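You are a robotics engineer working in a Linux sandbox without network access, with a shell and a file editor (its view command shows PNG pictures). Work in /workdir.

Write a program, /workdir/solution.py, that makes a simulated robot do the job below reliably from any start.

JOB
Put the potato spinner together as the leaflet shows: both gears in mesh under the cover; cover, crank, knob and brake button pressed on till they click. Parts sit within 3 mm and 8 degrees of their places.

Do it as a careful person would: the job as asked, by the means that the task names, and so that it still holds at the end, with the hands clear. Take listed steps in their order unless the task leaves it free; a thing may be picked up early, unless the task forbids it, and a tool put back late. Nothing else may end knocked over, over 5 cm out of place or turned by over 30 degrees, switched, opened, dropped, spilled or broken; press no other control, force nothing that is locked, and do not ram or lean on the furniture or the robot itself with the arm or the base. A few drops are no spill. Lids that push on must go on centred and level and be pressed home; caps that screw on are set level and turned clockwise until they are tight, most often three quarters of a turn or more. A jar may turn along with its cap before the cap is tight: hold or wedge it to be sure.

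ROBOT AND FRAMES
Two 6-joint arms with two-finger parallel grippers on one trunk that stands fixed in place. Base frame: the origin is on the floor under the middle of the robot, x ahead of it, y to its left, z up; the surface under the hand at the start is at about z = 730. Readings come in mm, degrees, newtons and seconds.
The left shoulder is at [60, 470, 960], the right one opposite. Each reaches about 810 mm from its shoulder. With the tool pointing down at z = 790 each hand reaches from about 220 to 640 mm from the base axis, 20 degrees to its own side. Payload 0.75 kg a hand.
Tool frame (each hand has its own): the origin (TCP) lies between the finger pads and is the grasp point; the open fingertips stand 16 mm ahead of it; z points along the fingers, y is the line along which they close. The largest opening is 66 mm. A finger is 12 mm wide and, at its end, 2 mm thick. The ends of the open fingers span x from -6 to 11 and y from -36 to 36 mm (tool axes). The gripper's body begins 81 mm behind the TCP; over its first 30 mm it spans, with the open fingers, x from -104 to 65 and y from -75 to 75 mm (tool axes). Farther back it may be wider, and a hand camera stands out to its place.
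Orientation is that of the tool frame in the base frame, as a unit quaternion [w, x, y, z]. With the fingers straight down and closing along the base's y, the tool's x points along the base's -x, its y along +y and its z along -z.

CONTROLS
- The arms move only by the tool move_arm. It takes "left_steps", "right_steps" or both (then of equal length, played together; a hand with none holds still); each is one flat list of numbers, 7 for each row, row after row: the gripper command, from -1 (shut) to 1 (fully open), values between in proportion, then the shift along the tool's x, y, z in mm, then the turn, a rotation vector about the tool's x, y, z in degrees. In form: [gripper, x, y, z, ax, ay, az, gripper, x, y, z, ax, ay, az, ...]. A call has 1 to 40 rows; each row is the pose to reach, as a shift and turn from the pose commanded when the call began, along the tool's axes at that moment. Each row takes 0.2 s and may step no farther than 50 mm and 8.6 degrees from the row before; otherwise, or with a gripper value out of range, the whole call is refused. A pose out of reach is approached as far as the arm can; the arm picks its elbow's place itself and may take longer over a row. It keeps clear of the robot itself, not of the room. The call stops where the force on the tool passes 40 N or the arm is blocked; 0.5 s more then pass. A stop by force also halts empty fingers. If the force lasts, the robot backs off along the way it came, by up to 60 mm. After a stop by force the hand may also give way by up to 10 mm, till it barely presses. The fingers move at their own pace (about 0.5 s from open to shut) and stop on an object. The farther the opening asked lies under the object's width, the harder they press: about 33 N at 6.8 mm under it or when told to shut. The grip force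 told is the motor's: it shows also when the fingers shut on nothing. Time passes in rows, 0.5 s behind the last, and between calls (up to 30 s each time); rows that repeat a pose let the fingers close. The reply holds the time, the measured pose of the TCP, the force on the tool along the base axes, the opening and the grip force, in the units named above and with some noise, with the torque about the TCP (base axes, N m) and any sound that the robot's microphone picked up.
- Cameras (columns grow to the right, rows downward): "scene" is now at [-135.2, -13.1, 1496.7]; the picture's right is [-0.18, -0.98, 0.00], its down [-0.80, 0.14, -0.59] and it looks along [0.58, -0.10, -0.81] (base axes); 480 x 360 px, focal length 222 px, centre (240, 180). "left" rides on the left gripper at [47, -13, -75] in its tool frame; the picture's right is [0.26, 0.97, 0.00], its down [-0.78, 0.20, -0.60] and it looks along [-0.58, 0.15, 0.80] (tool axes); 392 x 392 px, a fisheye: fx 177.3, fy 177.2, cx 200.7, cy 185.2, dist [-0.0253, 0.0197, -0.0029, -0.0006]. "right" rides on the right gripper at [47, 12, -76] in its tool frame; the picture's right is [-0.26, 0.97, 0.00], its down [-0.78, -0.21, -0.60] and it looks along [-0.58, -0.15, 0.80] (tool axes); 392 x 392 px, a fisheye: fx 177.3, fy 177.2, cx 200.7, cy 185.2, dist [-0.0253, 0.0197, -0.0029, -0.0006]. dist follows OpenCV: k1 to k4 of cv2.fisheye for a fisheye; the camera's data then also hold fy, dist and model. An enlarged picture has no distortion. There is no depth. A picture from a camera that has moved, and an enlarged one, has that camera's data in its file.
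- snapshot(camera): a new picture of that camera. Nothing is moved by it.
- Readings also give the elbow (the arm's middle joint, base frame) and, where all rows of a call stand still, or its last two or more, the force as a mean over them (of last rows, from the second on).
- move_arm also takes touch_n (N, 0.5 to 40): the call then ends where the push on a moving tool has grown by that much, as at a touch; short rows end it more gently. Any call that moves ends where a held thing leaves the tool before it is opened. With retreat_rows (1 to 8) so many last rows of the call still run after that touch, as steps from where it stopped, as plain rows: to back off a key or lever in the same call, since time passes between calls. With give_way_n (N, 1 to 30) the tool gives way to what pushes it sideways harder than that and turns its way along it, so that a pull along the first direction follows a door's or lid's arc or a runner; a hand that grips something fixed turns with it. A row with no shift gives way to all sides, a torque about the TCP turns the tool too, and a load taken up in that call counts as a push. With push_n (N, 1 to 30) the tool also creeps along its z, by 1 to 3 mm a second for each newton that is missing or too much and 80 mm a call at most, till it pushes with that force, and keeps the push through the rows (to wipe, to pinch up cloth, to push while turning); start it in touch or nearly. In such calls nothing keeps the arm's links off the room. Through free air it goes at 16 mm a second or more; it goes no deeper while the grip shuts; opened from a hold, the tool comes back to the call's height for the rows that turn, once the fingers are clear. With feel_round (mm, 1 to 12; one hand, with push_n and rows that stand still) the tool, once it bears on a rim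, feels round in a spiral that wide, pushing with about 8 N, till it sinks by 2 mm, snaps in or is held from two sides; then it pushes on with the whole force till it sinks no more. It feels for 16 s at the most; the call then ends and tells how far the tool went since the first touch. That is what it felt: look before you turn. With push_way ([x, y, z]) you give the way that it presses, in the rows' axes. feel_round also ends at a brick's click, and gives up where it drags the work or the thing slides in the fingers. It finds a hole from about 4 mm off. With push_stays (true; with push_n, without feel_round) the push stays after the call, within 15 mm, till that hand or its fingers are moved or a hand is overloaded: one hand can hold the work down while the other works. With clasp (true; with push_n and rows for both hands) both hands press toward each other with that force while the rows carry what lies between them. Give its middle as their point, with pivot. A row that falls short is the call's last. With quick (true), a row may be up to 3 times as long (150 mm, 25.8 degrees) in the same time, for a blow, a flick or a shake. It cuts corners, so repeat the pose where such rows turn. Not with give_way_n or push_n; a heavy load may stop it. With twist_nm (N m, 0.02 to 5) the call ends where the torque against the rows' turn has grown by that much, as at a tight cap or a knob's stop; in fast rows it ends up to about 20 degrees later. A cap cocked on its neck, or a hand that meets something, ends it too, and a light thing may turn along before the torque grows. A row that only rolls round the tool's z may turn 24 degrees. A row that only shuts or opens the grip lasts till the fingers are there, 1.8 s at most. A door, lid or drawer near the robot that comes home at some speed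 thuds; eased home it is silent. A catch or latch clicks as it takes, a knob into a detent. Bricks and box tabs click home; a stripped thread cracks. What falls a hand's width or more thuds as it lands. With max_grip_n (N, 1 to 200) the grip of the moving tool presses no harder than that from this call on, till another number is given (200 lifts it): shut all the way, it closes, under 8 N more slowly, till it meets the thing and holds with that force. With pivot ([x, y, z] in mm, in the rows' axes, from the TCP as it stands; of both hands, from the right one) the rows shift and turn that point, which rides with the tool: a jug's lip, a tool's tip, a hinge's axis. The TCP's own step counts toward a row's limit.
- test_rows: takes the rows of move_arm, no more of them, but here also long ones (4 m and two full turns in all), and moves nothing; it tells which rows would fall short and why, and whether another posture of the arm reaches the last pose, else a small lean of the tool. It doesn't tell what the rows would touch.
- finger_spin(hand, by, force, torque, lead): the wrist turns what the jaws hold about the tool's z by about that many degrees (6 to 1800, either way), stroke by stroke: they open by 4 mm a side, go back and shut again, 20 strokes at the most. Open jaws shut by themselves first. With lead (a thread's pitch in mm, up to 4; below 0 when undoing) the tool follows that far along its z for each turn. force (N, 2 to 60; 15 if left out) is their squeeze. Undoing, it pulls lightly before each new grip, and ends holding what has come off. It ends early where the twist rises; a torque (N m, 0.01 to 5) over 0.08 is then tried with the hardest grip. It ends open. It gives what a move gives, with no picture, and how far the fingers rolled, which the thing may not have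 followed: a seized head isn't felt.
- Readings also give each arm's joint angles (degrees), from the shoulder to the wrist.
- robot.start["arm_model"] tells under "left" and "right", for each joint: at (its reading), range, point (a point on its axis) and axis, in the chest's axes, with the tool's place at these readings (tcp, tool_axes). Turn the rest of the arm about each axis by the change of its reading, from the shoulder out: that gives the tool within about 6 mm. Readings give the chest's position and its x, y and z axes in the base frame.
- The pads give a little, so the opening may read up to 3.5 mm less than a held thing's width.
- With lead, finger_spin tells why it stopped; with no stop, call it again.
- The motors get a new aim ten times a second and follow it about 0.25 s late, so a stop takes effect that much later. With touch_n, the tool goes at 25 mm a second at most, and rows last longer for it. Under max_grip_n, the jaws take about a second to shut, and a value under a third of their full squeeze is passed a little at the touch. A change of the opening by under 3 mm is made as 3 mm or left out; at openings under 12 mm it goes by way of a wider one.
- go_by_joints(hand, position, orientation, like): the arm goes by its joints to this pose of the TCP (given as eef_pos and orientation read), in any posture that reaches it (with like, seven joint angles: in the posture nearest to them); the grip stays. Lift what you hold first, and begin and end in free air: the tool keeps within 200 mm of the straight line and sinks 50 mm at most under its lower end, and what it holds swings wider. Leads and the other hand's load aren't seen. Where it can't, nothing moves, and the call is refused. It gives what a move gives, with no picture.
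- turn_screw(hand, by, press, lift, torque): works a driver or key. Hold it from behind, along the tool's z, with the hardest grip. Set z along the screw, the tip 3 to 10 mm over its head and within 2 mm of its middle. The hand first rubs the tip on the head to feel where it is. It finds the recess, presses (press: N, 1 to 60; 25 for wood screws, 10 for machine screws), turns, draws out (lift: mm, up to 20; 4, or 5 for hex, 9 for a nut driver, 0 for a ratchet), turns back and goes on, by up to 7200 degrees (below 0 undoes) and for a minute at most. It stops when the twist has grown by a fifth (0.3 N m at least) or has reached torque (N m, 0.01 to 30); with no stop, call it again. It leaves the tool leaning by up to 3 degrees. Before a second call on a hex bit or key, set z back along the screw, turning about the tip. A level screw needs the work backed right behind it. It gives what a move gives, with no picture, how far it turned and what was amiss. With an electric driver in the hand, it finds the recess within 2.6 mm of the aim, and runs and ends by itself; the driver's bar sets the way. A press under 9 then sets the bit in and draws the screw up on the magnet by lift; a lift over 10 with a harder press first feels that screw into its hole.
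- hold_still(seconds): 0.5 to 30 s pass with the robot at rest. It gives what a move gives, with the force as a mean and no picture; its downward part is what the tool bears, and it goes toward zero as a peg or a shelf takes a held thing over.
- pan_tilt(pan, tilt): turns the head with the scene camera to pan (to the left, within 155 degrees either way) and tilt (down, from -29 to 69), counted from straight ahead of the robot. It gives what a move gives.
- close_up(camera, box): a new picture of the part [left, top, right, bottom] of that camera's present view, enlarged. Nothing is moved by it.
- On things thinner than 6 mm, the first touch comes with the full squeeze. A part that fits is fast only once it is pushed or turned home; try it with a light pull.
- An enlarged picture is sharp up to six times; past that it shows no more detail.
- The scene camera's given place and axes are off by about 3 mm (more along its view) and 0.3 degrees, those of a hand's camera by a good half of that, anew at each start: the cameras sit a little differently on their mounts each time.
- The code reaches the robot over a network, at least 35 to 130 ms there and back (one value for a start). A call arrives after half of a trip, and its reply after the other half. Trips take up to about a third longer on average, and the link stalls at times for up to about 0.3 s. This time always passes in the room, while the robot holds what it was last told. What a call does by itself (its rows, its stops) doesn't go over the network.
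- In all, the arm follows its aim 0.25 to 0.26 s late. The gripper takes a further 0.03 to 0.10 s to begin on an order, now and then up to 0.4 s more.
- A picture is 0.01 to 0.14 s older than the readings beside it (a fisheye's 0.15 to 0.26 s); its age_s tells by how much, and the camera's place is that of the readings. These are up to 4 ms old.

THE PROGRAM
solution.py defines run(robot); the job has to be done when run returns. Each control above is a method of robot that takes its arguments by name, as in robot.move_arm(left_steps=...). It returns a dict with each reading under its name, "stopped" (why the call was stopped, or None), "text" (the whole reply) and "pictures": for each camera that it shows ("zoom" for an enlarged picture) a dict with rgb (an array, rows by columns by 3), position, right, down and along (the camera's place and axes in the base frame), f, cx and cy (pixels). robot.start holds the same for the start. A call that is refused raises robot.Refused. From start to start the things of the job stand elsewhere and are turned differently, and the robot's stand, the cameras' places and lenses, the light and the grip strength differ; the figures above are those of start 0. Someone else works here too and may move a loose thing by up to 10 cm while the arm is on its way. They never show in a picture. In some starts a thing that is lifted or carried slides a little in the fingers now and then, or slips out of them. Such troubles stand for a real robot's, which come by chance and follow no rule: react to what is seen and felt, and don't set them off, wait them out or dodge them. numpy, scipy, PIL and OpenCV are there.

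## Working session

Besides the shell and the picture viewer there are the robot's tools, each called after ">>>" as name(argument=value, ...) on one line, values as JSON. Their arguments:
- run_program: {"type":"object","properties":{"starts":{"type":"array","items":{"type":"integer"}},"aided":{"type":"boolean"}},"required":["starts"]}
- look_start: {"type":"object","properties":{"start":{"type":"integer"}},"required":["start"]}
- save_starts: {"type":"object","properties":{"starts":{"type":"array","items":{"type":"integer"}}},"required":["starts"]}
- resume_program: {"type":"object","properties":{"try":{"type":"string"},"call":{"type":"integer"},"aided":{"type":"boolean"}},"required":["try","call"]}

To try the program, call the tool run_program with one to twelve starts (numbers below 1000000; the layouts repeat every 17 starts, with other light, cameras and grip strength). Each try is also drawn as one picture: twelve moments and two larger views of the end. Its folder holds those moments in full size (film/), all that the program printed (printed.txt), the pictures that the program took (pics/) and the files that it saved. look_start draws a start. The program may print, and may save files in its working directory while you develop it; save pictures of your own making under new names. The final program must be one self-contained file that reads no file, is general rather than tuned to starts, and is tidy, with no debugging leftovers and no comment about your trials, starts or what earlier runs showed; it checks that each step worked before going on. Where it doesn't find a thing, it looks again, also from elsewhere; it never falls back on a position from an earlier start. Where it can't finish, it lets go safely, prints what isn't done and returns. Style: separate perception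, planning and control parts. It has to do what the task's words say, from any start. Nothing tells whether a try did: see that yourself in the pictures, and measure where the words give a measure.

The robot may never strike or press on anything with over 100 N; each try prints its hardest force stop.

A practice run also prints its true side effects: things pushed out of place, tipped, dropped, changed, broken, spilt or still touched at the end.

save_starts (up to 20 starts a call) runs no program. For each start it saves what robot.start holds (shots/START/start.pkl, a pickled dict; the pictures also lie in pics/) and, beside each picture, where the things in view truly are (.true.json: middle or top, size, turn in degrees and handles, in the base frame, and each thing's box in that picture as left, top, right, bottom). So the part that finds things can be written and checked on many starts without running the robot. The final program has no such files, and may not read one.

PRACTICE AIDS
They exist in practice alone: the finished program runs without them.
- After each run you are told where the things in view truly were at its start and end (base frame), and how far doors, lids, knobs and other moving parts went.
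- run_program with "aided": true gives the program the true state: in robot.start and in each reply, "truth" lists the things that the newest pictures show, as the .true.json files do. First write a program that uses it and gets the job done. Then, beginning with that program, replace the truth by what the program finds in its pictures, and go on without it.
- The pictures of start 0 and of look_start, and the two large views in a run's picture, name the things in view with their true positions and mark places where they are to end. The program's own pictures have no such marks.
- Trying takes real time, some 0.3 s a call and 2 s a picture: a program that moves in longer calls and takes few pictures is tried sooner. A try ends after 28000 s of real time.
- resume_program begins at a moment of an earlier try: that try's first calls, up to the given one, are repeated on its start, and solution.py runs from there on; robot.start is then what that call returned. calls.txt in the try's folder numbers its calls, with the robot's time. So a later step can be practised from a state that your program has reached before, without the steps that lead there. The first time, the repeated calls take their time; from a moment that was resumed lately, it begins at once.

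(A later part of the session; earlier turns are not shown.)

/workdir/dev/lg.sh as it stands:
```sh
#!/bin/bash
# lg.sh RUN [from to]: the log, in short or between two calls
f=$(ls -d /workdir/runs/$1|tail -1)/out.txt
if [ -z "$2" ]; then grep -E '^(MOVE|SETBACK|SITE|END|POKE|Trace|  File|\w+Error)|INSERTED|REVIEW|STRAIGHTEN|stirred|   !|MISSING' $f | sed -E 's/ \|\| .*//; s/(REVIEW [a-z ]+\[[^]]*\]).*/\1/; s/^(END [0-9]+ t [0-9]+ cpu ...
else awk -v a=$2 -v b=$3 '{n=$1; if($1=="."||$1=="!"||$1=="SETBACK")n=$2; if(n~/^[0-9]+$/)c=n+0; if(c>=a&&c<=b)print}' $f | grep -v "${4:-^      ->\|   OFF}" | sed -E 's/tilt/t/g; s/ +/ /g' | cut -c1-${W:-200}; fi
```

```bash
cd /workdir; cat src/header.txt src/a_geometry.py src/b_shapes.py src/d_parts.py
```

```text
"""Puts the potato spinner together as its leaflet shows.

The head camera finds the parts, and models of their shapes are fitted to close-ups from the hands' cameras.
The bowl is set where both arms reach it; then each part is lowered onto its seat by sight and touch,
checked, and, where the leaflet says so, pressed till it clicks.
"""
import cv2
import numpy as np
from scipy.spatial.transform import Rotation

# ============================================================================
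# Geometry. Poses are 4 x 4 matrices; lengths are in mm and angles in degrees.
# ============================================================================

UP = np.array([0.0, 0.0, 1.0])


def rotation(vector):
    return cv2.Rodrigues(np.radians(np.asarray(vector, float)))[0]


def rotation_vector(matrix):
    return np.degrees(Rotation.from_matrix(matrix[:3, :3]).as_rotvec())


def pose(position=(0, 0, 0), axes=None):
    result = np.eye(4)
    result[:3, 3] = position
    if axes is not None:
        result[:3, :3] = axes
    return result


def turn(x=0.0, y=0.0, z=0.0):
    return pose(axes=rotation([x, y, z]))


def shift(x=0.0, y=0.0, z=0.0):
    return pose([x, y, z])


def inverse(frame):
    return pose(-frame[:3, :3].T @ frame[:3, 3], frame[:3, :3].T)


def apply(frame, points):
    return np.asarray(points, float) @ frame[:3, :3].T + frame[:3, 3]


def unit(vectors):
    vectors = np.asarray(vectors, float)
    return vectors / (np.linalg.norm(vectors, axis=-1, keepdims=True) + 1e-12)


def length(vector):
    return float(np.linalg.norm(vector))


def wrap(angle, period=360.0):
    return (angle + period / 2) % period - period / 2


def heading(vector):
    return float(np.degrees(np.arctan2(vector[1], vector[0])))


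def angle_between(a, b):
    return float(np.degrees(np.arccos(np.clip(unit(a) @ unit(b), -1, 1))))


def nudged(frame, step):
    """The frame shifted and turned about its own origin, along its parent's axes."""
    return pose(frame[:3, 3] + step[:3], rotation(step[3:]) @ frame[:3, :3])


def difference(goal, frame):
    """The step by which `nudged` takes the frame to the goal."""
    return np.r_[goal[:3, 3] - frame[:3, 3], rotation_vector(goal[:3, :3] @ frame[:3, :3].T)]


def tipped(source, goal):
    """The least rotation that takes one direction to another."""
    return rotation(unit(np.cross(source, goal)) * angle_between(source, goal))


def twist(frame, other):
    """The turn about the vertical that takes one pose nearest to another."""
    relative = other[:3, :3] @ frame[:3, :3].T
    return float(np.degrees(np.arctan2(relative[1, 0] - relative[0, 1], relative[0, 0] + relative[1, 1])))


def levelled(frame):
    return pose(frame[:3, 3], tipped(frame[:3, 2], UP) @ frame[:3, :3])
from a_geometry import *
# ============================================================================
# Perception: shapes
# ============================================================================


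class Shape:
    """A solid made of lofts (stacks of rings), which knows its visible contours."""

    def __init__(self, *lofts):
        self.lofts = lofts
        columns = zip(*(self._facets(np.asarray(rings, float)) for rings in lofts))
        self.start, self.end, self.face_a, self.face_b, self.triangles = map(np.concatenate, columns)
        self.crease = np.sum(self.face_a * self.face_b, axis=1) < np.cos(np.radians(22))
        self.points = np.concatenate([np.reshape(rings, (-1, 3)) for rings in lofts])
        self.middle = (self.points.min(axis=0) + self.points.max(axis=0)) / 2
        self.radius = np.linalg.norm(self.points - self.middle, axis=1).max()

    @staticmethod
    def _facets(rings):
        ahead = np.roll(rings, -1, axis=1)
        normals = unit(np.cross(ahead[1:] - rings[:-1], rings[1:] - ahead[:-1]))
        none = np.zeros_like(normals[:1])
        start, end, face_a, face_b = (np.concatenate(pair).reshape(-1, 3) for pair in (
            (rings, rings[:-1]), (ahead, rings[1:]),
            (none, normals, normals), (normals, none, np.roll(normals, 1, axis=1))))
        real = np.linalg.norm(end - start, axis=1) > 1e-6
        triangles = np.concatenate([np.stack([rings[:-1], ahead[:-1], ahead[1:]], axis=2),
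                                    np.stack([rings[:-1], ahead[1:], rings[1:]], axis=2)]).reshape(-1, 3, 3)
        area = np.linalg.norm(np.cross(triangles[:, 1] - triangles[:, 0], triangles[:, 2] - triangles[:, 0]), axis=1)
        return start[real], end[real], face_a[real], face_b[real], triangles[area > 1e-6]

    def contour(self, eye, spacing):
        """Points about `spacing` radians apart, as seen from the eye, on creases and outlines; and their tangents."""
        front_a = np.sum(self.face_a * (eye - self.start), axis=1) > 0
        front_b = np.sum(self.face_b * (eye - self.start), axis=1) > 0
        edges = np.flatnonzero((front_a != front_b) | (self.crease & (front_a | front_b)))
        start, end = self.start[edges], self.end[edges]
        spans = np.linalg.norm(unit(end - eye) - unit(start - eye), axis=1)
        ends = np.cumsum(spans)
        marks = np.arange(spacing / 2, ends[-1], spacing)
        index = np.searchsorted(ends, marks)
        share = 1 - (ends[index] - marks) / spans[index]
        self.last = edges[index], share  # dev
        return start[index] + (end - start)[index] * share[:, None], unit(end - start)[index]

    def hides(self, eye, points, slack=0.4):
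        """Which points lie behind the solid as seen from the eye, all in the solid's own frame."""
        rays, hidden = unit(points - eye), np.zeros(len(points), bool)
        near = np.flatnonzero(np.linalg.norm(np.cross(rays, self.middle - eye), axis=1) < self.radius)
        if not len(near):
            return hidden
        rays, corners = rays[near], self.triangles - eye
        normals = np.cross(corners[:, 1] - corners[:, 0], corners[:, 2] - corners[:, 0])
        depth = np.sum(normals * corners[:, 0], axis=1)
        corners, normals, depth = corners[depth < 0], normals[depth < 0], depth[depth < 0]
        inside = np.ones((len(near), len(corners)), bool)
        for k in range(3):
            inside &= rays @ unit(np.cross(corners[:, k], corners[:, k - 2])).T < 1e-9
        ray, facet = np.nonzero(inside)
        reach = depth[facet] / np.minimum(np.sum(rays[ray] * normals[facet], axis=1), -1e-12)
        hidden[near[ray][reach < np.linalg.norm(points[near] - eye, axis=1)[ray] - slack]] = True
        return hidden

    def skin(self, spacing):
        """Points about so far apart all over the surface."""
        a, b, c = np.moveaxis(self.triangles, 1, 0)
        areas = np.cumsum(np.linalg.norm(np.cross(b - a, c - a), axis=1) / 2)
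        index = np.searchsorted(areas, np.arange(0, areas[-1], spacing ** 2 / 4))
        u, v = np.random.default_rng(0).random((2, len(index), 1))
        u, v = np.where(u + v > 1, 1 - u, u), np.where(u + v > 1, 1 - v, v)
        points = np.r_[self.points, a[index] + u * (b - a)[index] + v * (c - a)[index]]
        return points[np.unique(np.round(points / spacing), axis=0, return_index=True)[1]]


def circle(radius, sides=32):
    angles = np.arange(sides) * 2 * np.pi / sides
    return radius * np.c_[np.cos(angles), np.sin(angles)]


def square(half_width, sides=32):
    ring = circle(1.0, sides)
    return half_width * ring / np.abs(ring).max(axis=1, keepdims=True)


def oblong(half_x, half_y):
    return np.array([[1, 1], [-1, 1], [-1, -1], [1, -1]]) * [half_x, half_y]


def rounded(half_x, half_y, radius):
    corner = circle(radius, 20)[:6] + [half_x - radius, half_y - radius]
    return np.r_[corner, corner[::-1] * [-1, 1], -corner, corner[::-1] * [1, -1]]


def loft(*levels, at=(0, 0)):
    """Rings from (outline, height) pairs, which run from the bottom outward, up and inward."""
    return np.array([np.c_[outline + at, np.full(len(outline), z)] for outline, z in levels])


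def lathe(*profile, at=(0, 0), sides=32):
    return loft(*[(circle(radius, sides), z) for radius, z in profile], at=at)


def prism(outline, bottom, top, at=(0, 0)):
    return loft((outline * 0, bottom), (outline, bottom), (outline, top), (outline * 0, top), at=at)


def gear_outline(teeth, flank, phase=0.0):
    """`flank` lists the radius and the half width of a tooth from its root to its tip."""
    radius, half_width = np.array(flank, float).T
    half = np.arcsin(half_width / radius)
    angles = (np.r_[-half, half[::-1]] + np.arange(teeth)[:, None] * 2 * np.pi / teeth).ravel() + np.radians(phase)
    return np.tile(np.r_[radius, radius[::-1]], teeth)[:, None] * np.c_[np.cos(angles), np.sin(angles)]


def pear_outline(large, small, span, sides=20):
    """Round a large circle at the origin and a small one `span` along -x."""
    tangent = np.pi / 2 + np.arcsin((large - small) / span)
    a, b = np.linspace(-tangent, tangent, sides), np.linspace(tangent, 2 * np.pi - tangent, sides * 3 // 5)
    return np.r_[large * np.c_[np.cos(a), np.sin(a)], small * np.c_[np.cos(b), np.sin(b)] - [span, 0]]
from b_shapes import *
# ============================================================================
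# The kit: its parts, how they can be held and where each one belongs
# ============================================================================

TABLE = 730.0
PLATFORM_EDGE, PLATFORM_TOP = 182.0, 835.0
PLATFORM_BLOCK = Shape(prism(oblong(300, 600), TABLE, PLATFORM_TOP)), shift(PLATFORM_EDGE - 300)
WIDEST = 66.0
DOWN = turn(y=180)
FINGERTIP = np.array([1.5, 0.0, 16.0])
TILTS, WIDE_TILTS, UPENDING = range(-40, 41, 10), range(-100, 101, 10), (-140, -130, 130, 140)


def finger_shape(gap, margin=0.0):
    """Both fingers in the tool's frame."""
    def ring(half_width, thickness, x, setback, z, side):
        return oblong(half_width + margin, thickness / 2 + margin) + [x, side * (gap / 2 + setback + thickness / 2)], z
    tip = FINGERTIP[2] + margin
    return Shape(*[loft(ring(24, 22, 0, 4, -75, side), ring(28, 22, 0, 4, -48, side), ring(6, 1.5, FINGERTIP[0], 0, tip, side),
                        ring(-margin, -2 * margin, FINGERTIP[0], 0, tip, side)) for side in (1, -1)])


class Grip:
    """The fingers close across `width` mm round the z axis of `frame`, with their lowest corner at its origin.
    A makeshift grip serves only to move the part about on the table."""

    def __init__(self, frame, width, azimuths, tilts=TILTS, cost=0.0, makeshift=False):
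        self.width, self.opening, self.cost, self.makeshift = width, min(WIDEST, width + 14), cost + makeshift, makeshift
        self.holds = np.array([frame @ self._hold(azimuth, tilt) for azimuth in azimuths for tilt in tilts])

    @staticmethod
    def _hold(azimuth, tilt):
        rise = 5 * abs(np.cos(np.radians(tilt))) + 6 * abs(np.sin(np.radians(tilt)))
        return shift(z=rise) @ turn(z=azimuth) @ turn(y=-tilt) @ DOWN @ shift(*(5 * UP - FINGERTIP))


class Part:
    """`period` is the turn after which it fits again (0: any turn). `rests` are its poses on the table, the usual one first.
    Teeth and spokes look the same after each `pitch` degrees, so that only the `key`, a square, tells how it is turned.
    A grip may `squeeze` it to that share of its width."""

    def __init__(self, name, shape, period, grips, colour=None, rests=(np.eye(4),), hull=None, key=None, pitch=None, squeeze=None):
        self.name, self.shape, self.period, self.grips, self.colour, self.rests = name, shape, period, grips, colour, rests
        self.hull, self.key, self.pitch = hull or shape, key, pitch
        self.held = [shape, Shape(*[rings * [1, squeeze, 1] for rings in shape.lofts])] if squeeze else [shape]
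        self.skin = self.hull.skin(max(4.0, self.hull.radius / 10))
        self.twins = np.array([turn(z=angle) for angle in np.arange(0, 360, period or 15)])
        self.ways = [(grip, hold) for grip in grips for hold in grip.holds]
        self.radius = np.linalg.norm(apply(self.stands(rests[0])[0], self.hull.points)[:, :2], axis=1).max()

    def looks_round(self, frame):
        return not self.period and abs(frame[2, 2]) > 0.5

    def stands(self, rest):
        """The poses, each turned another way, in which the part rests like this with its middle over the origin."""
        centred = shift(*-apply(rest, self.hull.middle)[:2]) @ rest
        return [turn(z=angle) @ centred for angle in range(0, 1 if self.looks_round(rest) else self.period or 360, 15)]

    def twin(self, frame, like):
        """Of the poses in which the part fits as it does in `frame`, the one turned most like another."""
        relative = frame[:3, :3].T @ like[:3, :3]
        angle = np.degrees(np.arctan2(relative[1, 0] - relative[0, 1], relative[0, 0] + relative[1, 1]))
        return frame @ turn(z=angle - wrap(angle, self.period) if self.period else angle)


def square_post(half_width, bottom, top, chamfer):
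    side = oblong(1, 1)
    return loft((side * half_width, bottom), (side * half_width, top - 2), (side * (half_width - chamfer), top), (side * 0, top))


def pin(radius, bottom, top, at):
    return lathe((radius, bottom), (radius, top - 1.2), (radius - 1.3, top), (0, top), at=at, sides=24)


GEAR_SPAN, CRANK_SPAN, SOCKET, HANDLE = 45.8, 46.0, (-12.05, -62.1), (-56.1, 0)
BOWL_RIM = (92.0, 94.0)

SPINDLE = Shape(lathe((11.5, 2.3), (11.5, 77.6), (6.1, 77.6), (6.1, 89.5), (0, 89.5)), square_post(4.1, 89.5, 104, 1.25))
BASKET_WALL = lathe((68.4, 0), (70.4, 0), (80, 70), (76.5, 70), (68.4, 0), sides=48)
BASKET_FLOOR = [*(lathe((r + 2.5, 2.3), (r - 2.5, 2.3)) for r in 23.2 + 9.9 * np.arange(5)),
                *(apply(turn(z=angle), loft((oblong(66, 2.1), 2.3), (oblong(0, 0), 2.3))) for angle in range(0, 180, 30))]
BOWL_FLOOR = [lathe((76.2, 2.5), (64.4, 2.5), sides=64), lathe((15.2, 5), (15.2, 11), (4, 11), (4, 18), (1.3, 21.2), (0, 21.2))]
COVER_OUTLINE = pear_outline(38.5, 23.6, GEAR_SPAN)
CRANK_SECTION = rounded(5.4, 7.8, 1.2)
GEAR_POST = [lathe((9.9, 9.8), (9.9, 21), (0, 21)), square_post(6, 21, 34, 1.4)]
LARGE_TEETH = gear_outline(24, [(27.1, 1.9), (30, 1.65), (32, 0.63)], 7.5)
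SMALL_TEETH = gear_outline(12, [(12.05, 1.81), (15, 1.59), (17, 0.6)])

BOWL = Part("bowl", Shape(*BOWL_FLOOR, lathe(BOWL_RIM, (90, 94), sides=64)), 0, [Grip(shift(0, 88.6, 72) @ turn(x=-6), 3, (0, 180))],
            hull=Shape(*BOWL_FLOOR, lathe((80, 0), (82, 0), BOWL_RIM, (90, 94), (80, 0), sides=48)))
BASKET = Part("basket", Shape(BASKET_WALL, *SPINDLE.lofts, *BASKET_FLOOR), 90, [Grip(shift(z=56), 23, range(0, 90, 15))],
              hull=Shape(BASKET_WALL, *SPINDLE.lofts, lathe((0, 0), (69, 0), (69, 2.3), (0, 2.3))),
              key=Shape(SPINDLE.lofts[1]), pitch=30)
LID = Part("lid", Shape(
    lathe((6.5, -2.1), (95, -2.1), (95, 0), (11.8, 0), (11.8, 3), (6.5, 3), (6.5, -2.1), sides=64),
    lathe((86, -13), (88, -13), (88, -2.1), sides=64),
    lathe((11.9, 0), (11.9, 3.3), (0, 3.3), at=(GEAR_SPAN, 0)), pin(3.95, 3.3, 22.2, (GEAR_SPAN, 0)),
    lathe((12.8, 0), (12.8, 9.6), (9.6, 9.6), (9.6, 0.1), (0, 0.1), at=SOCKET), prism(oblong(5.4, 24.6), 0, 24.5, at=HANDLE)),
    360, [Grip(shift(*HANDLE, 4), 11, (90, 270)), Grip(shift(*HANDLE, 5), 49, (0, 180), cost=2.5),
          Grip(shift(*SOCKET, 1), 25.5, range(0, 360, 30), cost=5)], rests=[shift(z=13)])
SMALL_GEAR = Part("small gear", Shape(
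    prism(SMALL_TEETH, 0, 9.7), loft((circle(9.93), 9.7), (circle(9.93), 16), (square(4.29), 16), (square(4.29), 9.7))),
    90, [Grip(shift(z=1), 33, (15, 45, 75))], colour="yellow", key=Shape(loft((oblong(4.29, 4.29), 16), (oblong(4.29, 4.29), 2))), pitch=30)
LARGE_GEAR = Part("large gear", Shape(prism(LARGE_TEETH, 0, 9.8), *GEAR_POST),
                  90, [Grip(shift(z=11.5), 20, range(0, 90, 15))], colour="orange", key=Shape(GEAR_POST[1]), pitch=15)
COVER = Part("cover", Shape(loft((COVER_OUTLINE, 0), (COVER_OUTLINE, 24), (unit(COVER_OUTLINE) * 10.8, 24), (unit(COVER_OUTLINE) * 10.8, 22))),
             360, [Grip(shift(-43, 0, 5), 53.5, (0, 180)), Grip(shift(24.6, 0, 17), 28, (90, 270), makeshift=True)],
             colour="teal", squeeze=0.955)
CRANK = Part("crank", Shape(
    lathe((0, 0), (13, 0), (13, 15), (12.05, 16), (0, 16)),
    apply(shift(z=6.2) @ turn(y=90), loft((CRANK_SECTION, 8), (CRANK_SECTION, 40), (CRANK_SECTION * 0.85, CRANK_SPAN))),
    lathe((0, 0), (8.9, 0), (8.9, 12), (0, 12), at=(CRANK_SPAN, 0)), pin(4, 12, 28.1, (CRANK_SPAN, 0))),
    360, [Grip(shift(z=3), 26, (-15, 0, 15, 165, 180, 195)),
          Grip(shift(CRANK_SPAN, 0, 16), 8, range(0, 360, 30), makeshift=True),
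          Grip(shift(CRANK_SPAN, 0, 15), 8, (90, 270), (-60, -50, 50, 60), makeshift=True),
          *(Grip(shift(z=8) @ turn(x=roll) @ shift(z=-8), 16, (0, 180), makeshift=True) for roll in (90, -90))],
    colour="black", rests=[np.eye(4), *(shift(z=13) @ turn(y=5) @ turn(x=roll) for roll in (90, -90))])
KNOB = Part("knob", Shape(lathe((4.5, 12), (4.5, 1.05), (5.6, 0), (10.96, 0), (10.96, 17.3), (13.5, 23.8), (13.5, 30), (10, 34), (0, 34))),
            0, [Grip(shift(z=19.5), 27, (0,), WIDE_TILTS), Grip(shift(z=15.5), 27, (0,), UPENDING, makeshift=True),
                Grip(shift(z=17) @ turn(y=84) @ shift(z=-6), 34, (90, 270), makeshift=True)],
            colour="teal", rests=[shift(z=12.7) @ turn(y=-84) @ shift(z=-17), np.eye(4), shift(z=34) @ DOWN])
BUTTON = Part("brake button", Shape(lathe((0, 0), (9, 0), (9, 11), (12, 11), (12, 22), (9, 24), (0, 24))),
              0, [Grip(shift(z=11), 24, (0,), WIDE_TILTS), Grip(shift(z=6), 24, (0,), UPENDING, makeshift=True)],
              colour="red", rests=[np.eye(4), shift(z=12) @ turn(y=-90), shift(z=24) @ DOWN])
STRADDLE = Grip(shift(z=22), 27, (-20, 0, 20, 160, 180, 200))
PARTS = [BOWL, BASKET, LID, SMALL_GEAR, LARGE_GEAR, COVER, CRANK, KNOB, BUTTON]


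class Step:
    """A part goes onto its base at `seat`, and engages `entry` mm above that. It clicks when it is pressed at `spot`;
    `slant` leans that press along the base's -x, so that a long lever pries nothing off."""

    def __init__(self, part, base, seat, entry, spot=None, slant=0.0):
        self.part, self.base, self.seat, self.entry, self.spot, self.slant = part, base, seat, entry, spot, slant


LEAFLET = [Step(BASKET, BOWL, shift(z=11), 10),
           Step(LID, BASKET, shift(z=88), 21),
           Step(SMALL_GEAR, BASKET, shift(z=91), 13),
           Step(LARGE_GEAR, LID, shift(GEAR_SPAN, 0, 3.2), 18.8),
           Step(COVER, LID, shift(GEAR_SPAN, 0, 0), 15.5, spot=(-25, 0, 24)),
           Step(CRANK, LARGE_GEAR, shift(z=22), 12, spot=(0, 0, 16)),
           Step(KNOB, CRANK, shift(CRANK_SPAN, 0, 12), 16, spot=(2.5, 0, 34), slant=0.4),
           Step(BUTTON, LID, shift(*SOCKET, 0), 9.6, spot=(0, 0, 24))]
```

```bash
cd /workdir; dev/lg.sh 041_start139 | tail -40; grep -h 'sight cover' runs/041_*/out.txt | cut -c1-200 | head -20
```

```text
MOVE cover left final w53 5.1 [316.2 225.3 751. ] t [ 0. -0.] yaw 128.8 > [341.5 38.3 848.5] t [0. 0.] yaw 70.7
SETBACK 762 the cover has slid too far in the fingers
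MOVE cover left stop w28 5.2 [275.1 282.6 763.5] t [-7.8 -6.2] yaw -141.2 > [484.6 292.1 763.5] t [-2.6 9.6] yaw 105.0
MOVE cover left final w53 0.1 [421.9 277.8 751. ] t [0. 0.] yaw -165.1 > [342.3 40.2 849.2] t [-0. 0.] yaw -109.5
 INSERTED cover [ 0.7 -0.5 1.1 0.6 -0.5 0. ]
 REVIEW cover [-0. -0.1 1.3 0.7 0.3 0.8]
POKE cover left 0.001795967865281168
 ! 927 l [350. 56. 868.] F [ 2. -3. 24.] heard: snap
MOVE crank left final w26 0.3 [350.2 359.7 749.5] t [-9.9 -0. ] yaw -179.8 > [356.1 78. 873.7] t [3.2 9.4] yaw 71.4
 INSERTED crank [ 0.4 -0. 3. -0.2 -0.4 0.2]
 REVIEW crank [ 0.3 0.5 2.4 -0.1 -0.2 0.4]
POKE crank left 0.0038267856101420906
 ! 1031 l [359. 79. 885.] F [-1. 0. 22.] heard: snap
MOVE knob right final w27 6.4 [ 315. -229.3 755.1] t [22.8 -3.3] yaw 172.0 > [362.7 120.2 897.6] t [44.3 22.4] yaw 26.9
 INSERTED knob [ 1.1 0.2 1.7 0.4 -0.3 0.4]
SETBACK 1116 the arm fell short
MOVE knob left final w27 0.2 [374. 126. 902.2] t [-0. 0.] yaw -109.0 > [374. 126. 902.2] t [-0. 0.] yaw -109.0
 INSERTED knob [ 2.2 -0.3 1.5 -0.1 -0.8 0.1]
 REVIEW knob [ 0. -0.2 4. -0.4 0.4 -0. ]
POKE knob left 0.00038140804068786884
 ! 1206 l [375. 124. 914.] F [ 4. 5. 18.] heard: snap
MOVE brake button left final w24 0.3 [304.3 247.7 758.1] t [-9.1 -2.9] yaw 16.6 > [397. 7.6 857.1] t [ 8.2 -5.6] yaw 145.6
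 ! 1251 l [306. 246. 879.] F [-6. 3. 0.] heard: thud
 ! DROPPED brake button 89 -3
SETBACK 1252 the brake button has fallen out of the fingers
MOVE brake button NONE
SETBACK 1261 there is no way to get hold of the brake button
MOVE brake button NONE
SETBACK 1265 there is no way to get hold of the brake button
MOVE brake button NONE
SETBACK 1271 there is no way to get hold of the brake button
MOVE brake button NONE
SETBACK 1278 there is no way to get hold of the brake button
MOVE brake button NONE
SETBACK 1285 there is no way to get hold of the brake button
MOVE brake button NONE
SETBACK 1292 there is no way to get hold of the brake button
MOVE brake button NONE
SETBACK 1299 there is no way to get hold of the brake button
END 1301 t 1739 cpu 126
17 l sight cover v20 score 0.78 n 286 share 1.00 [280.8 232.9 732.1] tilt [-2.3 -0.3] yaw 143.6 d [ 1.7  0.3  2.1  0.4 -2.3 -2.8]
19 l sight cover v21 score 0.79 n 315 share 1.00 [277.4 234.8 730.7] tilt [0.5 0.1] yaw 146.5 d [ 1.9  0.7  0.7 -0.3  0.8  0.1]
22 l sight cover v22 score 0.76 n 364 share 0.99 [277.9 232.1 729.5] tilt [-0.1  0.3] yaw 146.1 d [ 0.9 -1.2 -0.7 -0.2 -0.4  0. ]
559 l sight cover v116 score 0.78 n 262 share 1.00 [274.8 233.1 729.4] tilt [0.4 0.7] yaw 146.6 d [-2.4 -0.  -0.4 -0.6  0.5  0.3]
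566 l sight cover v117 score 0.80 n 225 share 1.00 [274.9 233.3 729.5] tilt [0.6 0.6] yaw 146.3 d [ 0.1  0.2  0.1  0.1  0.2 -0.3]
607 l sight cover v121 score 0.76 n 350 share 1.00 [445.9 179.5 729.5] tilt [-0.5  0. ] yaw 0.4 d [ 0.3 -0.8 -0.5 -0.  -0.5  0.2]
614 l sight cover v122 score 0.80 n 390 share 1.00 [445.9 179.5 729.9] tilt [ 0.1 -0.2] yaw 0.6 d [ 0.  -0.   0.4  0.2  0.6  0.2]
668 l sight cover v129 score 0.82 n 421 share 0.91 [438.9  24.4 828.6] tilt [ 0.2 -0.1] yaw 90.2 d [-0.3  0.2  1.   0.3 -0.   0.1]
710 l sight cover v134 score 0.81 n 316 share 0.74 [441.3  25.2 828.4] tilt [0.2 0. ] yaw 90.9 d [-0.2 -0.3 -0.6 -0.3  0.1  0.7]
781 l sight cover v147 score 0.81 n 349 share 0.75 [441.5  23.4 828.2] tilt [ 0.1 -0. ] yaw 90.4 d [-0.3  0.2  0.  -0.1 -0.6 -0.4]
818 r sight cover v151 score 0.84 n 255 share 0.64 [449.4  28.7 829.2] tilt [ 0.1 -1. ] yaw 89.4 d [-0.2  0.3  0.2  1.   0.1  0. ]
919 r sight cover v165 score 0.86 n 31 share 0.74 [449.9  28.5 828.7] tilt [-0.2  0.4] yaw 86.8 d [-0.5 -0.4  0.1 -0.1 -0.2 -2.2]
993 l sight cover v179 score 0.82 n 241 share 0.51 [442.1  22.7 828.7] tilt [0.5 0.3] yaw 90.5 d [-0.3 -0.8  0.7  0.8  0.3  2.7]
1023 r sight cover v183 score 0.80 n 193 share 0.66 [449.5  28.7 828.7] tilt [-0.3  0.7] yaw 88.8 d [ 0.1 -0.1 -0.4 -0.5 -1.  -0. ]
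1099 r sight cover v195 score 0.86 n 70 share 0.56 [449.3  29.  828.3] tilt [0.8 0.4] yaw 89.1 d [ 0.   0.2 -0.8  0.2 -0.3 -0.1]
1130 l sight cover v198 score 0.80 n 261 share 0.50 [443.1  23.9 828.5] tilt [0.5 0.1] yaw 89.6 d [-0.4 -1.  -0.2  0.2  0.1  0.2]
1151 l sight cover v201 score 0.80 n 262 share 0.51 [442.8  24.6 828.4] tilt [ 0.4 -0.1] yaw 89.6 d [-0.5 -0.8  0.2  0.5  0.   0.1]
23 l sight cover v26 score 0.80 n 316 share 1.00 [241.8 406.7 726.4] tilt [1. 3.] yaw -93.6 d [-0.5 -4.4 -3.6 -2.9  1.1  2.8]
25 l sight cover v27 score 0.76 n 280 share 1.00 [245.7 414.6 730. ] tilt [1. 0.] yaw -97.3 d [ 0.6 -0.6 -0.   0.6  0.8  0.4]
28 l sight cover v28 score 0.77 n 301 share 1.00 [246.3 414.8 730.8] tilt [0.5 0.9] yaw -97.9 d [ 0.4 -0.1  0.7 -1.  -0.3 -0.5]
```

```bash
cd /workdir; cat src/c_fit.py src/g_sight.py
```

```text
from b_shapes import *
import copy
# ============================================================================
# Perception: pictures, and fitting shapes to their edges
# ============================================================================


def tones_of(rgb):
    return cv2.GaussianBlur(np.sqrt(rgb.astype(np.float32) + 6) * 20, (0, 0), 0.7)


class View:
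    """A picture with its camera's lens and pose."""

    def __init__(self, picture, frame=None):
        self.rgb = np.ascontiguousarray(picture["rgb"], np.uint8)
        self.focal = np.array([picture["f"], picture.get("fy", picture["f"])], float)
        self.centre = np.array([picture["cx"], picture["cy"]], float)
        self.distortion = picture.get("dist") if picture.get("model") == "fisheye" else None
        self.size = np.array(self.rgb.shape[1::-1])
        self.frame = camera_frame(picture) if frame is None else frame
        self.tones, self.maps, self.blockers = tones_of(self.rgb), None, []

    @property
    def eye(self):
        return self.frame[:3, 3]

    def scale_at(self, point):
        """Pixels for each mm."""
        return self.focal[0] / length(point - self.eye)

    def shrunk(self, factor):
        small = copy.copy(self)
        small.size = np.round(self.size * factor).astype(int)
        small.focal, small.centre = self.focal * small.size / self.size, self.centre * small.size / self.size
        small.rgb = cv2.resize(self.rgb, tuple(small.size), interpolation=cv2.INTER_AREA)
        small.tones, small.maps = tones_of(small.rgb), None
        return small

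    def _bend(self, angle):
        k = self.distortion
        return angle * (1 + angle ** 2 * (k[0] + angle ** 2 * (k[1] + angle ** 2 * (k[2] + angle ** 2 * k[3]))))

    def project(self, points):
        local = (np.asarray(points, float) - self.eye) @ self.frame[:3, :3]
        if self.distortion is None:
            flat = local[..., :2] / np.maximum(local[..., 2:], 1e-3)
        else:
            radius = np.linalg.norm(local[..., :2], axis=-1, keepdims=True) + 1e-9
            flat = local[..., :2] / radius * self._bend(np.minimum(np.arctan2(radius, local[..., 2:]), 1.5))
        return flat * self.focal + self.centre - PIXEL_CENTRE

    def rays(self, pixels):
        flat = (np.asarray(pixels, float) + PIXEL_CENTRE - self.centre) / self.focal
        if self.distortion is None:
            depth = np.ones_like(flat[..., :1])
        else:
            radius = np.linalg.norm(flat, axis=-1, keepdims=True) + 1e-9
            angle = radius.copy()
            for _ in range(6):
                angle += radius - self._bend(np.minimum(angle, 1.5))
            flat, depth = flat / radius * np.sin(angle), np.cos(angle)
        return unit(np.concatenate([flat, depth], axis=-1)) @ self.frame[:3, :3].T

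    def on_level(self, pixels, height):
        rays = self.rays(pixels)
        return self.eye + rays * (height - self.eye[2]) / np.minimum(rays[..., 2:], -1e-3)

    def shows(self, pixels, margin=3):
        inside = np.all((pixels > margin) & (pixels < self.size - 1 - margin), axis=-1)
        if self.distortion is not None:
            inside &= np.linalg.norm(pixels - self.centre, axis=-1) < self.focal[0] - margin
        return inside

    def hidden(self, points, things=()):
        """Which points lie behind the view's own blockers or behind these things, pairs of a shape and its pose."""
        hidden = np.zeros(len(points), bool)
        for shape, frame in [*things, *self.blockers]:
            into = inverse(frame)
            hidden |= shape.hides(apply(into, self.eye), apply(into, points))
        return hidden

    def box_for(self, corners):
        """The box of pixels that spans two corners of the undistorted picture, whose focal length is 1."""
        box = corners.copy()
        for _ in range(30):
            grid = np.stack(np.meshgrid(*np.linspace(*box, 9).T), axis=-1).reshape(-1, 2)
            rays = self.rays(grid * self.focal + self.centre - PIXEL_CENTRE) @ self.frame[:3, :3]
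            flat = rays[:, :2] / np.maximum(rays[:, 2:], 0.3)
            box += (corners - [flat.min(axis=0), flat.max(axis=0)]) / (1 + np.sum(np.abs(corners).max(axis=0) ** 2))
        return np.clip(box * self.focal + self.centre, 0, self.size)

    def sample(self, image, pixels):
        pixels = np.asarray(pixels, np.float32)
        return cv2.remap(image, pixels[..., 0], pixels[..., 1], cv2.INTER_LINEAR, borderMode=cv2.BORDER_REPLICATE)


PIXEL_CENTRE = 0.5


def camera_frame(picture):
    axes = np.column_stack([picture["right"], picture["down"], picture["along"]])
    return pose(picture["position"], Rotation.from_matrix(axes).as_matrix())


class Contour:
    """The visible contour of a shape at a pose, as points with their normals in a view."""

    def __init__(self, view, shape, frame, others=(), spacing=3.0, most=700):
        eye = apply(inverse(frame), view.eye)
        points, tangents = shape.contour(eye, spacing / view.focal[0])
        keep = np.flatnonzero(view.shows(view.project(apply(frame, points))))
        keep = keep[::1 + len(keep) // (2 * most)]
        keep = keep[~shape.hides(eye, points[keep])]
        in_sight = ~view.hidden(apply(frame, points[keep]), others)
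        keep, self.share = keep[in_sight], in_sight.sum() / max(1, len(keep))
        self.keep = keep  # dev
        self.view, self.points = view, points[keep]
        self.pixels = view.project(apply(frame, self.points))
        self.along = unit(view.project(apply(frame, self.points + 0.05 * tangents[keep])) - self.pixels)
        self.normals = np.c_[self.along[:, 1], -self.along[:, 0]]

    def find_edges(self, reach, kept=4):
        """Looks along each normal for the strongest steps in colour."""
        offsets = np.arange(-reach - 1, reach + 1.01, 0.5)
        line = self.pixels[:, None] + offsets[None, :, None] * self.normals[:, None]
        profile = sum(self.view.sample(self.view.tones, line + side * self.along[:, None]) for side in (-1.2, 0, 1.2)) / 3
        slope = np.linalg.norm(profile[:, 2:] - profile[:, :-2], axis=2)
        before, middle, after = slope[:, :-2], slope[:, 1:-1], slope[:, 2:]
        peaks = np.where((middle >= before) & (middle > after), middle, 0)
        best = np.argsort(-peaks, axis=1)[:, :kept]
        before, middle, after, peaks = (np.take_along_axis(a, best, 1) for a in (before, middle, after, peaks))
        self.offsets = offsets[2:-2][best] + 0.25 * (before - after) / np.minimum(before - 2 * middle + after, -1e-6)
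        self.strength = peaks ** 3 / (peaks ** 3 + FAINT_EDGE ** 3) * np.sqrt(peaks / (peaks.max(1, keepdims=True) + 1e-6))

    def moved(self, frame):
        """How far the points lie along their normals when the shape is at another pose."""
        return np.sum((self.view.project(apply(frame, self.points)) - self.pixels) * self.normals, axis=1)

    def match(self, frame, sigma):
        """For each point, its distance from the edges near it and how surely they are its own."""
        misses = self.offsets - self.moved(frame)[:, None]
        odds = self.strength * np.exp(-0.5 * (misses / sigma) ** 2)
        total = odds.sum(axis=1)
        return (odds * misses).sum(axis=1) / (total + 1e-9), total / (total + 0.15)

    def gradient(self, frame):
        base = self.moved(frame)
        return np.column_stack([(self.moved(nudged(frame, step)) - base) * 100 for step in np.eye(6) / 100])


FAINT_EDGE = 4.0


def leeway(across, along, tilt, spin, axis=UP):
    """The information matrix of a pose that is known to so many mm and degrees about an axis."""
    on_axis = np.outer(axis, axis)
    matrix = np.zeros((6, 6))
    matrix[:3, :3] = (np.eye(3) - on_axis) / across ** 2 + on_axis / along ** 2
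    matrix[3:, 3:] = (np.eye(3) - on_axis) / tilt ** 2 + on_axis / spin ** 2
    return matrix


class Fit:
    """The pose of a shape that best explains the edges in a view, starting from a guess."""

    def __init__(self, view, shape, guess, prior, others=(), reach=8.0, expected=None):
        self.view, self.frame, self.information = view, guess, prior
        self.score, self.count, self.share = 0.0, 0, 0.0
        expected = guess if expected is None else expected
        stages = [reach / 2 ** k for k in range(4) if reach / 2 ** k > 3] + [3.0, 2.5]
        for stage in stages:
            contour = Contour(view, shape, self.frame, others)
            if len(contour.points) < 8:
                return
            contour.find_edges(np.ceil(stage))
            gradient = contour.gradient(self.frame)
            for sigma in np.geomspace(stage / 2, stage / 4, 5):
                miss, trust = contour.match(self.frame, sigma)
                weight = trust / (sigma ** 2 * max(1.0, len(trust) / 40))
                self.information = prior + gradient.T @ (gradient * weight[:, None])
                step = np.linalg.solve(self.information,
                                       gradient.T @ (weight * miss) + prior @ difference(expected, self.frame))
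                self.frame = nudged(self.frame, step)
        self.score, self.count, self.share = float(trust.mean()), len(trust), contour.share


def edge_maps(view, directions=8):
    """For each direction of the normal, how surely each pixel lies on or next to such an edge."""
    if view.maps is None:
        dx, dy = (cv2.Sobel(view.tones, cv2.CV_32F, *order, scale=1 / 8) for order in ((1, 0), (0, 1)))
        view.maps = []
        for angle in np.arange(directions) * np.pi / directions:
            across = np.linalg.norm(dx * np.cos(angle) + dy * np.sin(angle), axis=2)
            along = np.linalg.norm(dy * np.cos(angle) - dx * np.sin(angle), axis=2)
            slope = np.maximum(across - 1.5 * along, 0)
            sure = slope ** 2 / (slope ** 2 + FAINT_EDGE ** 2)
            view.maps.append(cv2.GaussianBlur(sure, (0, 0), 1.2) - 0.7 * cv2.GaussianBlur(sure, (0, 0), 6))
        view.maps = np.array(view.maps, np.float32)
    return view.maps


def edge_kinds(contour, maps):
    return np.round(np.arctan2(contour.normals[:, 1], contour.normals[:, 0]) / np.pi * len(maps)).astype(int) % len(maps)


def rate(view, shape, frame, guesses, others=()):
    """How well the contour that the shape has at one pose lies on edges at each of many poses near it."""
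    contour, maps = Contour(view, shape, frame, others, 2.5, most=80), edge_maps(view)
    pixels = view.project(contour.points @ np.swapaxes(guesses[:, :3, :3], 1, 2) + guesses[:, None, :3, 3])
    columns, rows = np.moveaxis(np.clip(np.round(pixels).astype(int), 0, view.size - 1), -1, 0)
    return maps[edge_kinds(contour, maps), rows, columns].sum(axis=1) / max(1, len(contour.points))


def slide(view, shape, frame, radius, others=(), spacing=4.0):
    """Slides the shape's contour over the picture. Returns the best score and the pixel shift that gives it."""
    contour = Contour(view, shape, frame, others, spacing, most=200)
    if len(contour.points) < 8:
        return 0.0, np.zeros(2)
    maps, radius = edge_maps(view), int(radius)
    padded = np.pad(maps, ((0, 0), (radius, radius), (radius, radius)))
    kinds = edge_kinds(contour, maps)
    total = np.zeros((2 * radius + 1, 2 * radius + 1), np.float32)
    for kind, (column, row) in zip(kinds, np.round(contour.pixels).astype(int)):
        total += padded[kind, row:row + 2 * radius + 1, column:column + 2 * radius + 1]
    row, column = np.unravel_index(total.argmax(), total.shape)
    return float(total.max() / len(kinds)), np.array([column - radius, row - radius], float)
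from c_fit import *
from d_parts import *
from scipy.optimize import least_squares
import hooks as dev  # dev
# ============================================================================
# Perception: cameras, and finding the parts in their pictures
# ============================================================================


def slid(view, shape, frame, pixels, level):
    """The pose moved by so many pixels, on its level or else at its distance."""
    middle = apply(frame, shape.middle)
    target = view.project(middle) + pixels
    moved = view.on_level(target, middle[2]) if level else view.eye + view.rays(target) * length(middle - view.eye)
    return shift(*(moved - middle)) @ frame


def search(view, shape, guesses, radius, prior, others=(), level=True, tries=4):
    """The best fit of a shape within `radius` mm of some guessed poses."""
    scale = view.scale_at(apply(guesses[0], shape.middle))
    factor = min(1.0, (26 + shape.radius / 3) / (shape.radius * scale))
    coarse = view.shrunk(factor)
    ranked = sorted(((*slide(coarse, shape, guess, radius * scale * factor + 1, others, 2.5), guess) for guess in guesses),
                    key=lambda entry: -entry[0])
    fits = []
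    for _, pixels, guess in ranked[:tries]:
        guess = slid(coarse, shape, guess, pixels, level)
        rough = Fit(coarse, shape, guess, prior, others, reach=4).frame
        fits.append(Fit(view, shape, rough, prior, others, reach=max(4.0, 1.5 / factor), expected=guess))
    return max(fits, key=lambda fit: fit.score)


def polished(fit, shape, guess, prior, others):
    """A weak fit may have caught on a shadow or on the wrong edge, so it is begun again from the guess and from poses near it."""
    if fit.score > 0.62:
        return fit
    reach = np.clip(2 * fit.view.scale_at(guess[:3, 3]), 10, 16)
    starts = [guess, *(shift(*offset) @ fit.frame for offset in circle(3, 6))]
    return max([fit, *(Fit(fit.view, shape, start, prior, others, reach) for start in starts)], key=lambda fit: fit.score)


def search_in_grip(view, shape, tool, frame, prior, others):
    """The best fit of a shape that may have slid and turned between the fingers."""
    scale = view.scale_at(apply(frame, shape.middle))
    factor = min(1.0, (26 + shape.radius / 3) / (shape.radius * scale))
    coarse, tip = view.shrunk(factor), tool @ shift(*FINGERTIP)
    slides = np.linspace(-14, 14, 2 * int(6 * scale * factor) + 5)
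    guesses = np.array([tip @ shift(x, 0, z) @ turn(y=angle) @ inverse(tip) @ frame
                        for angle in range(-24, 25, 4) for x in slides for z in slides])
    merits, fits = rate(coarse, shape, frame, guesses, others), []
    for _ in range(4):
        guess = guesses[merits.argmax()]
        merits[np.linalg.norm(guesses[:, :3, 3] - guess[:3, 3], axis=1) + 30 * np.abs(guesses - guess)[:, :3, :3].max(axis=(1, 2)) < 5] = -1
        rough = Fit(coarse, shape, guess, prior, others, reach=4).frame
        fits.append(Fit(view, shape, rough, prior, others, reach=max(4.0, 1.5 / factor)))
    return max(fits, key=lambda fit: fit.score)


def keyed(view, part, frame, others):
    """Of the poses in which the part's teeth or spokes lie as they do in `frame`, the one that its key bears out."""
    if part.key is None:
        return frame
    frames = [frame @ turn(z=wrap(angle, part.period)) for angle in range(0, part.period, part.pitch)]
    scores = []
    for other in frames:
        contour = Contour(view, part.key, other, [*others, (part.shape, other)], spacing=1.5)
        if len(contour.points) < 12:
            return frame
        contour.find_edges(3)
        scores.append(contour.match(other, max(0.7, 0.2 * view.scale_at(frame[:3, 3])))[1].mean())
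    dev.note('      key', np.round(scores, 2))  # dev
    scores[0] += 0.03
    return frames[int(np.argmax(scores))]


class Camera:
    doubt = 0.6

    def __init__(self, robot, name):
        self.robot, self.name = robot, name
        self.lens = View(robot.start["pictures"][name])

    def view(self, picture):
        view = View(picture)
        view.blockers = [PLATFORM_BLOCK]
        return view

    def aimed(self):
        return self.lens

    def snapshot(self):
        self.lens = self.view(self.robot.snapshot(camera=self.name)["pictures"][self.name])
        return self.lens

    def close_up(self, points, margin):
        """A picture of these points and of `margin` mm round them, as much enlarged as they allow."""
        lens = self.aimed()
        local = apply(inverse(lens.frame), points)
        depth = np.maximum(local[:, 2:], 1.0)
        low, high = ((local[:, :2] - margin) / depth).min(axis=0), ((local[:, :2] + margin) / depth).max(axis=0)
        share = max(np.max((high - low) * lens.focal / lens.size), 1 / 6)
        box = lens.box_for((low + high) / 2 + np.outer([-0.5, 0.5], lens.size / lens.focal * share))
        if share > 0.8 or np.any(box[1] - box[0] < 12):
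            return self.snapshot()
        return self.view(self.robot.close_up(camera=self.name, box=box.ravel().tolist())["pictures"]["zoom"])


class HandCamera(Camera):
    """Also learns, from things that it sees standing on the table, how far its arm's joints and its own mount are off."""

    SPREAD = np.array([1.5, 1.0, 1.0, 2.5, 2.0, 2.0, 1.5, 1.5, 1.5, 0.2, 0.2, 0.2])
    UNEXPLAINED = np.diag(np.square([0.8, 0.8, 0.8, 0.25, 0.25, 0.25]))

    def __init__(self, robot, arm):
        super().__init__(robot, arm.side)
        self.arm, self.given = arm, inverse(arm.reading) @ self.lens.frame
        self.errors, self.anchors, self.sightings = np.zeros(12), [], []

    def mounted(self, errors):
        return nudged(self.given, errors[6:])

    @property
    def frame(self):
        return self.arm.tool @ self.mounted(self.errors)

    @property
    def doubt(self):
        """About how many degrees the camera may still be off."""
        return 0.6 + 3.0 / (1 + len(self.sightings)) ** 2

    def view(self, picture):
        view = View(picture, self.frame @ inverse(self.arm.reading @ self.given) @ camera_frame(picture))
        view.blockers = [(finger_shape(self.arm.gap, 2.0), self.arm.tool)]
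        return view

    def aimed(self):
        self.lens.frame = self.frame
        return self.lens

    def learn(self, fit, anchor, spread):
        """Takes in the fit of a thing that stands within `spread` mm of the pose `anchor`. Returns the world's correction."""
        known = [index for index, (other, _) in enumerate(self.anchors) if other is anchor]
        if not known:
            self.anchors.append((anchor, spread))
        before = self.frame
        weight = np.linalg.cholesky(np.linalg.inv(np.linalg.inv(fit.information) + self.UNEXPLAINED)).T
        self.sightings.append((known[0] if known else len(self.anchors) - 1, self.arm.joints, inverse(before) @ fit.frame, weight))
        start = np.r_[self.errors, np.zeros(3 * len(self.anchors))]
        self.errors = least_squares(self._misfit, start, x_scale=1.0, max_nfev=12).x[:12]
        self.arm.offsets = self.errors[:6]
        return self.frame @ inverse(before)

    def _misfit(self, unknowns):
        errors, moves = unknowns[:12], unknowns[12:].reshape(-1, 3)
        index, joints, seen, weights = map(np.array, zip(*self.sightings))
        found = self.arm.linkage.tool(joints + errors[:6]) @ self.mounted(errors) @ seen
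        anchors, spreads = map(np.array, zip(*self.anchors))
        expected = Rotation.from_rotvec(np.radians(moves[index, 2:] * UP)).as_matrix() @ anchors[index, :3, :3]
        turned = np.degrees(Rotation.from_matrix(found[:, :3, :3] @ np.swapaxes(expected, 1, 2)).as_rotvec())
        miss = np.einsum("nij,nj->ni", weights, np.c_[found[:, :3, 3] - anchors[index, :3, 3] - moves[index] * [1, 1, 0], turned])
        miss /= (1 + np.sum(miss ** 2, axis=1, keepdims=True) / 60) ** 0.25
        return np.r_[miss.ravel(), errors / self.SPREAD, (moves[:, :2] / spreads[:, None]).ravel(), moves[:, 2] / 90]
```

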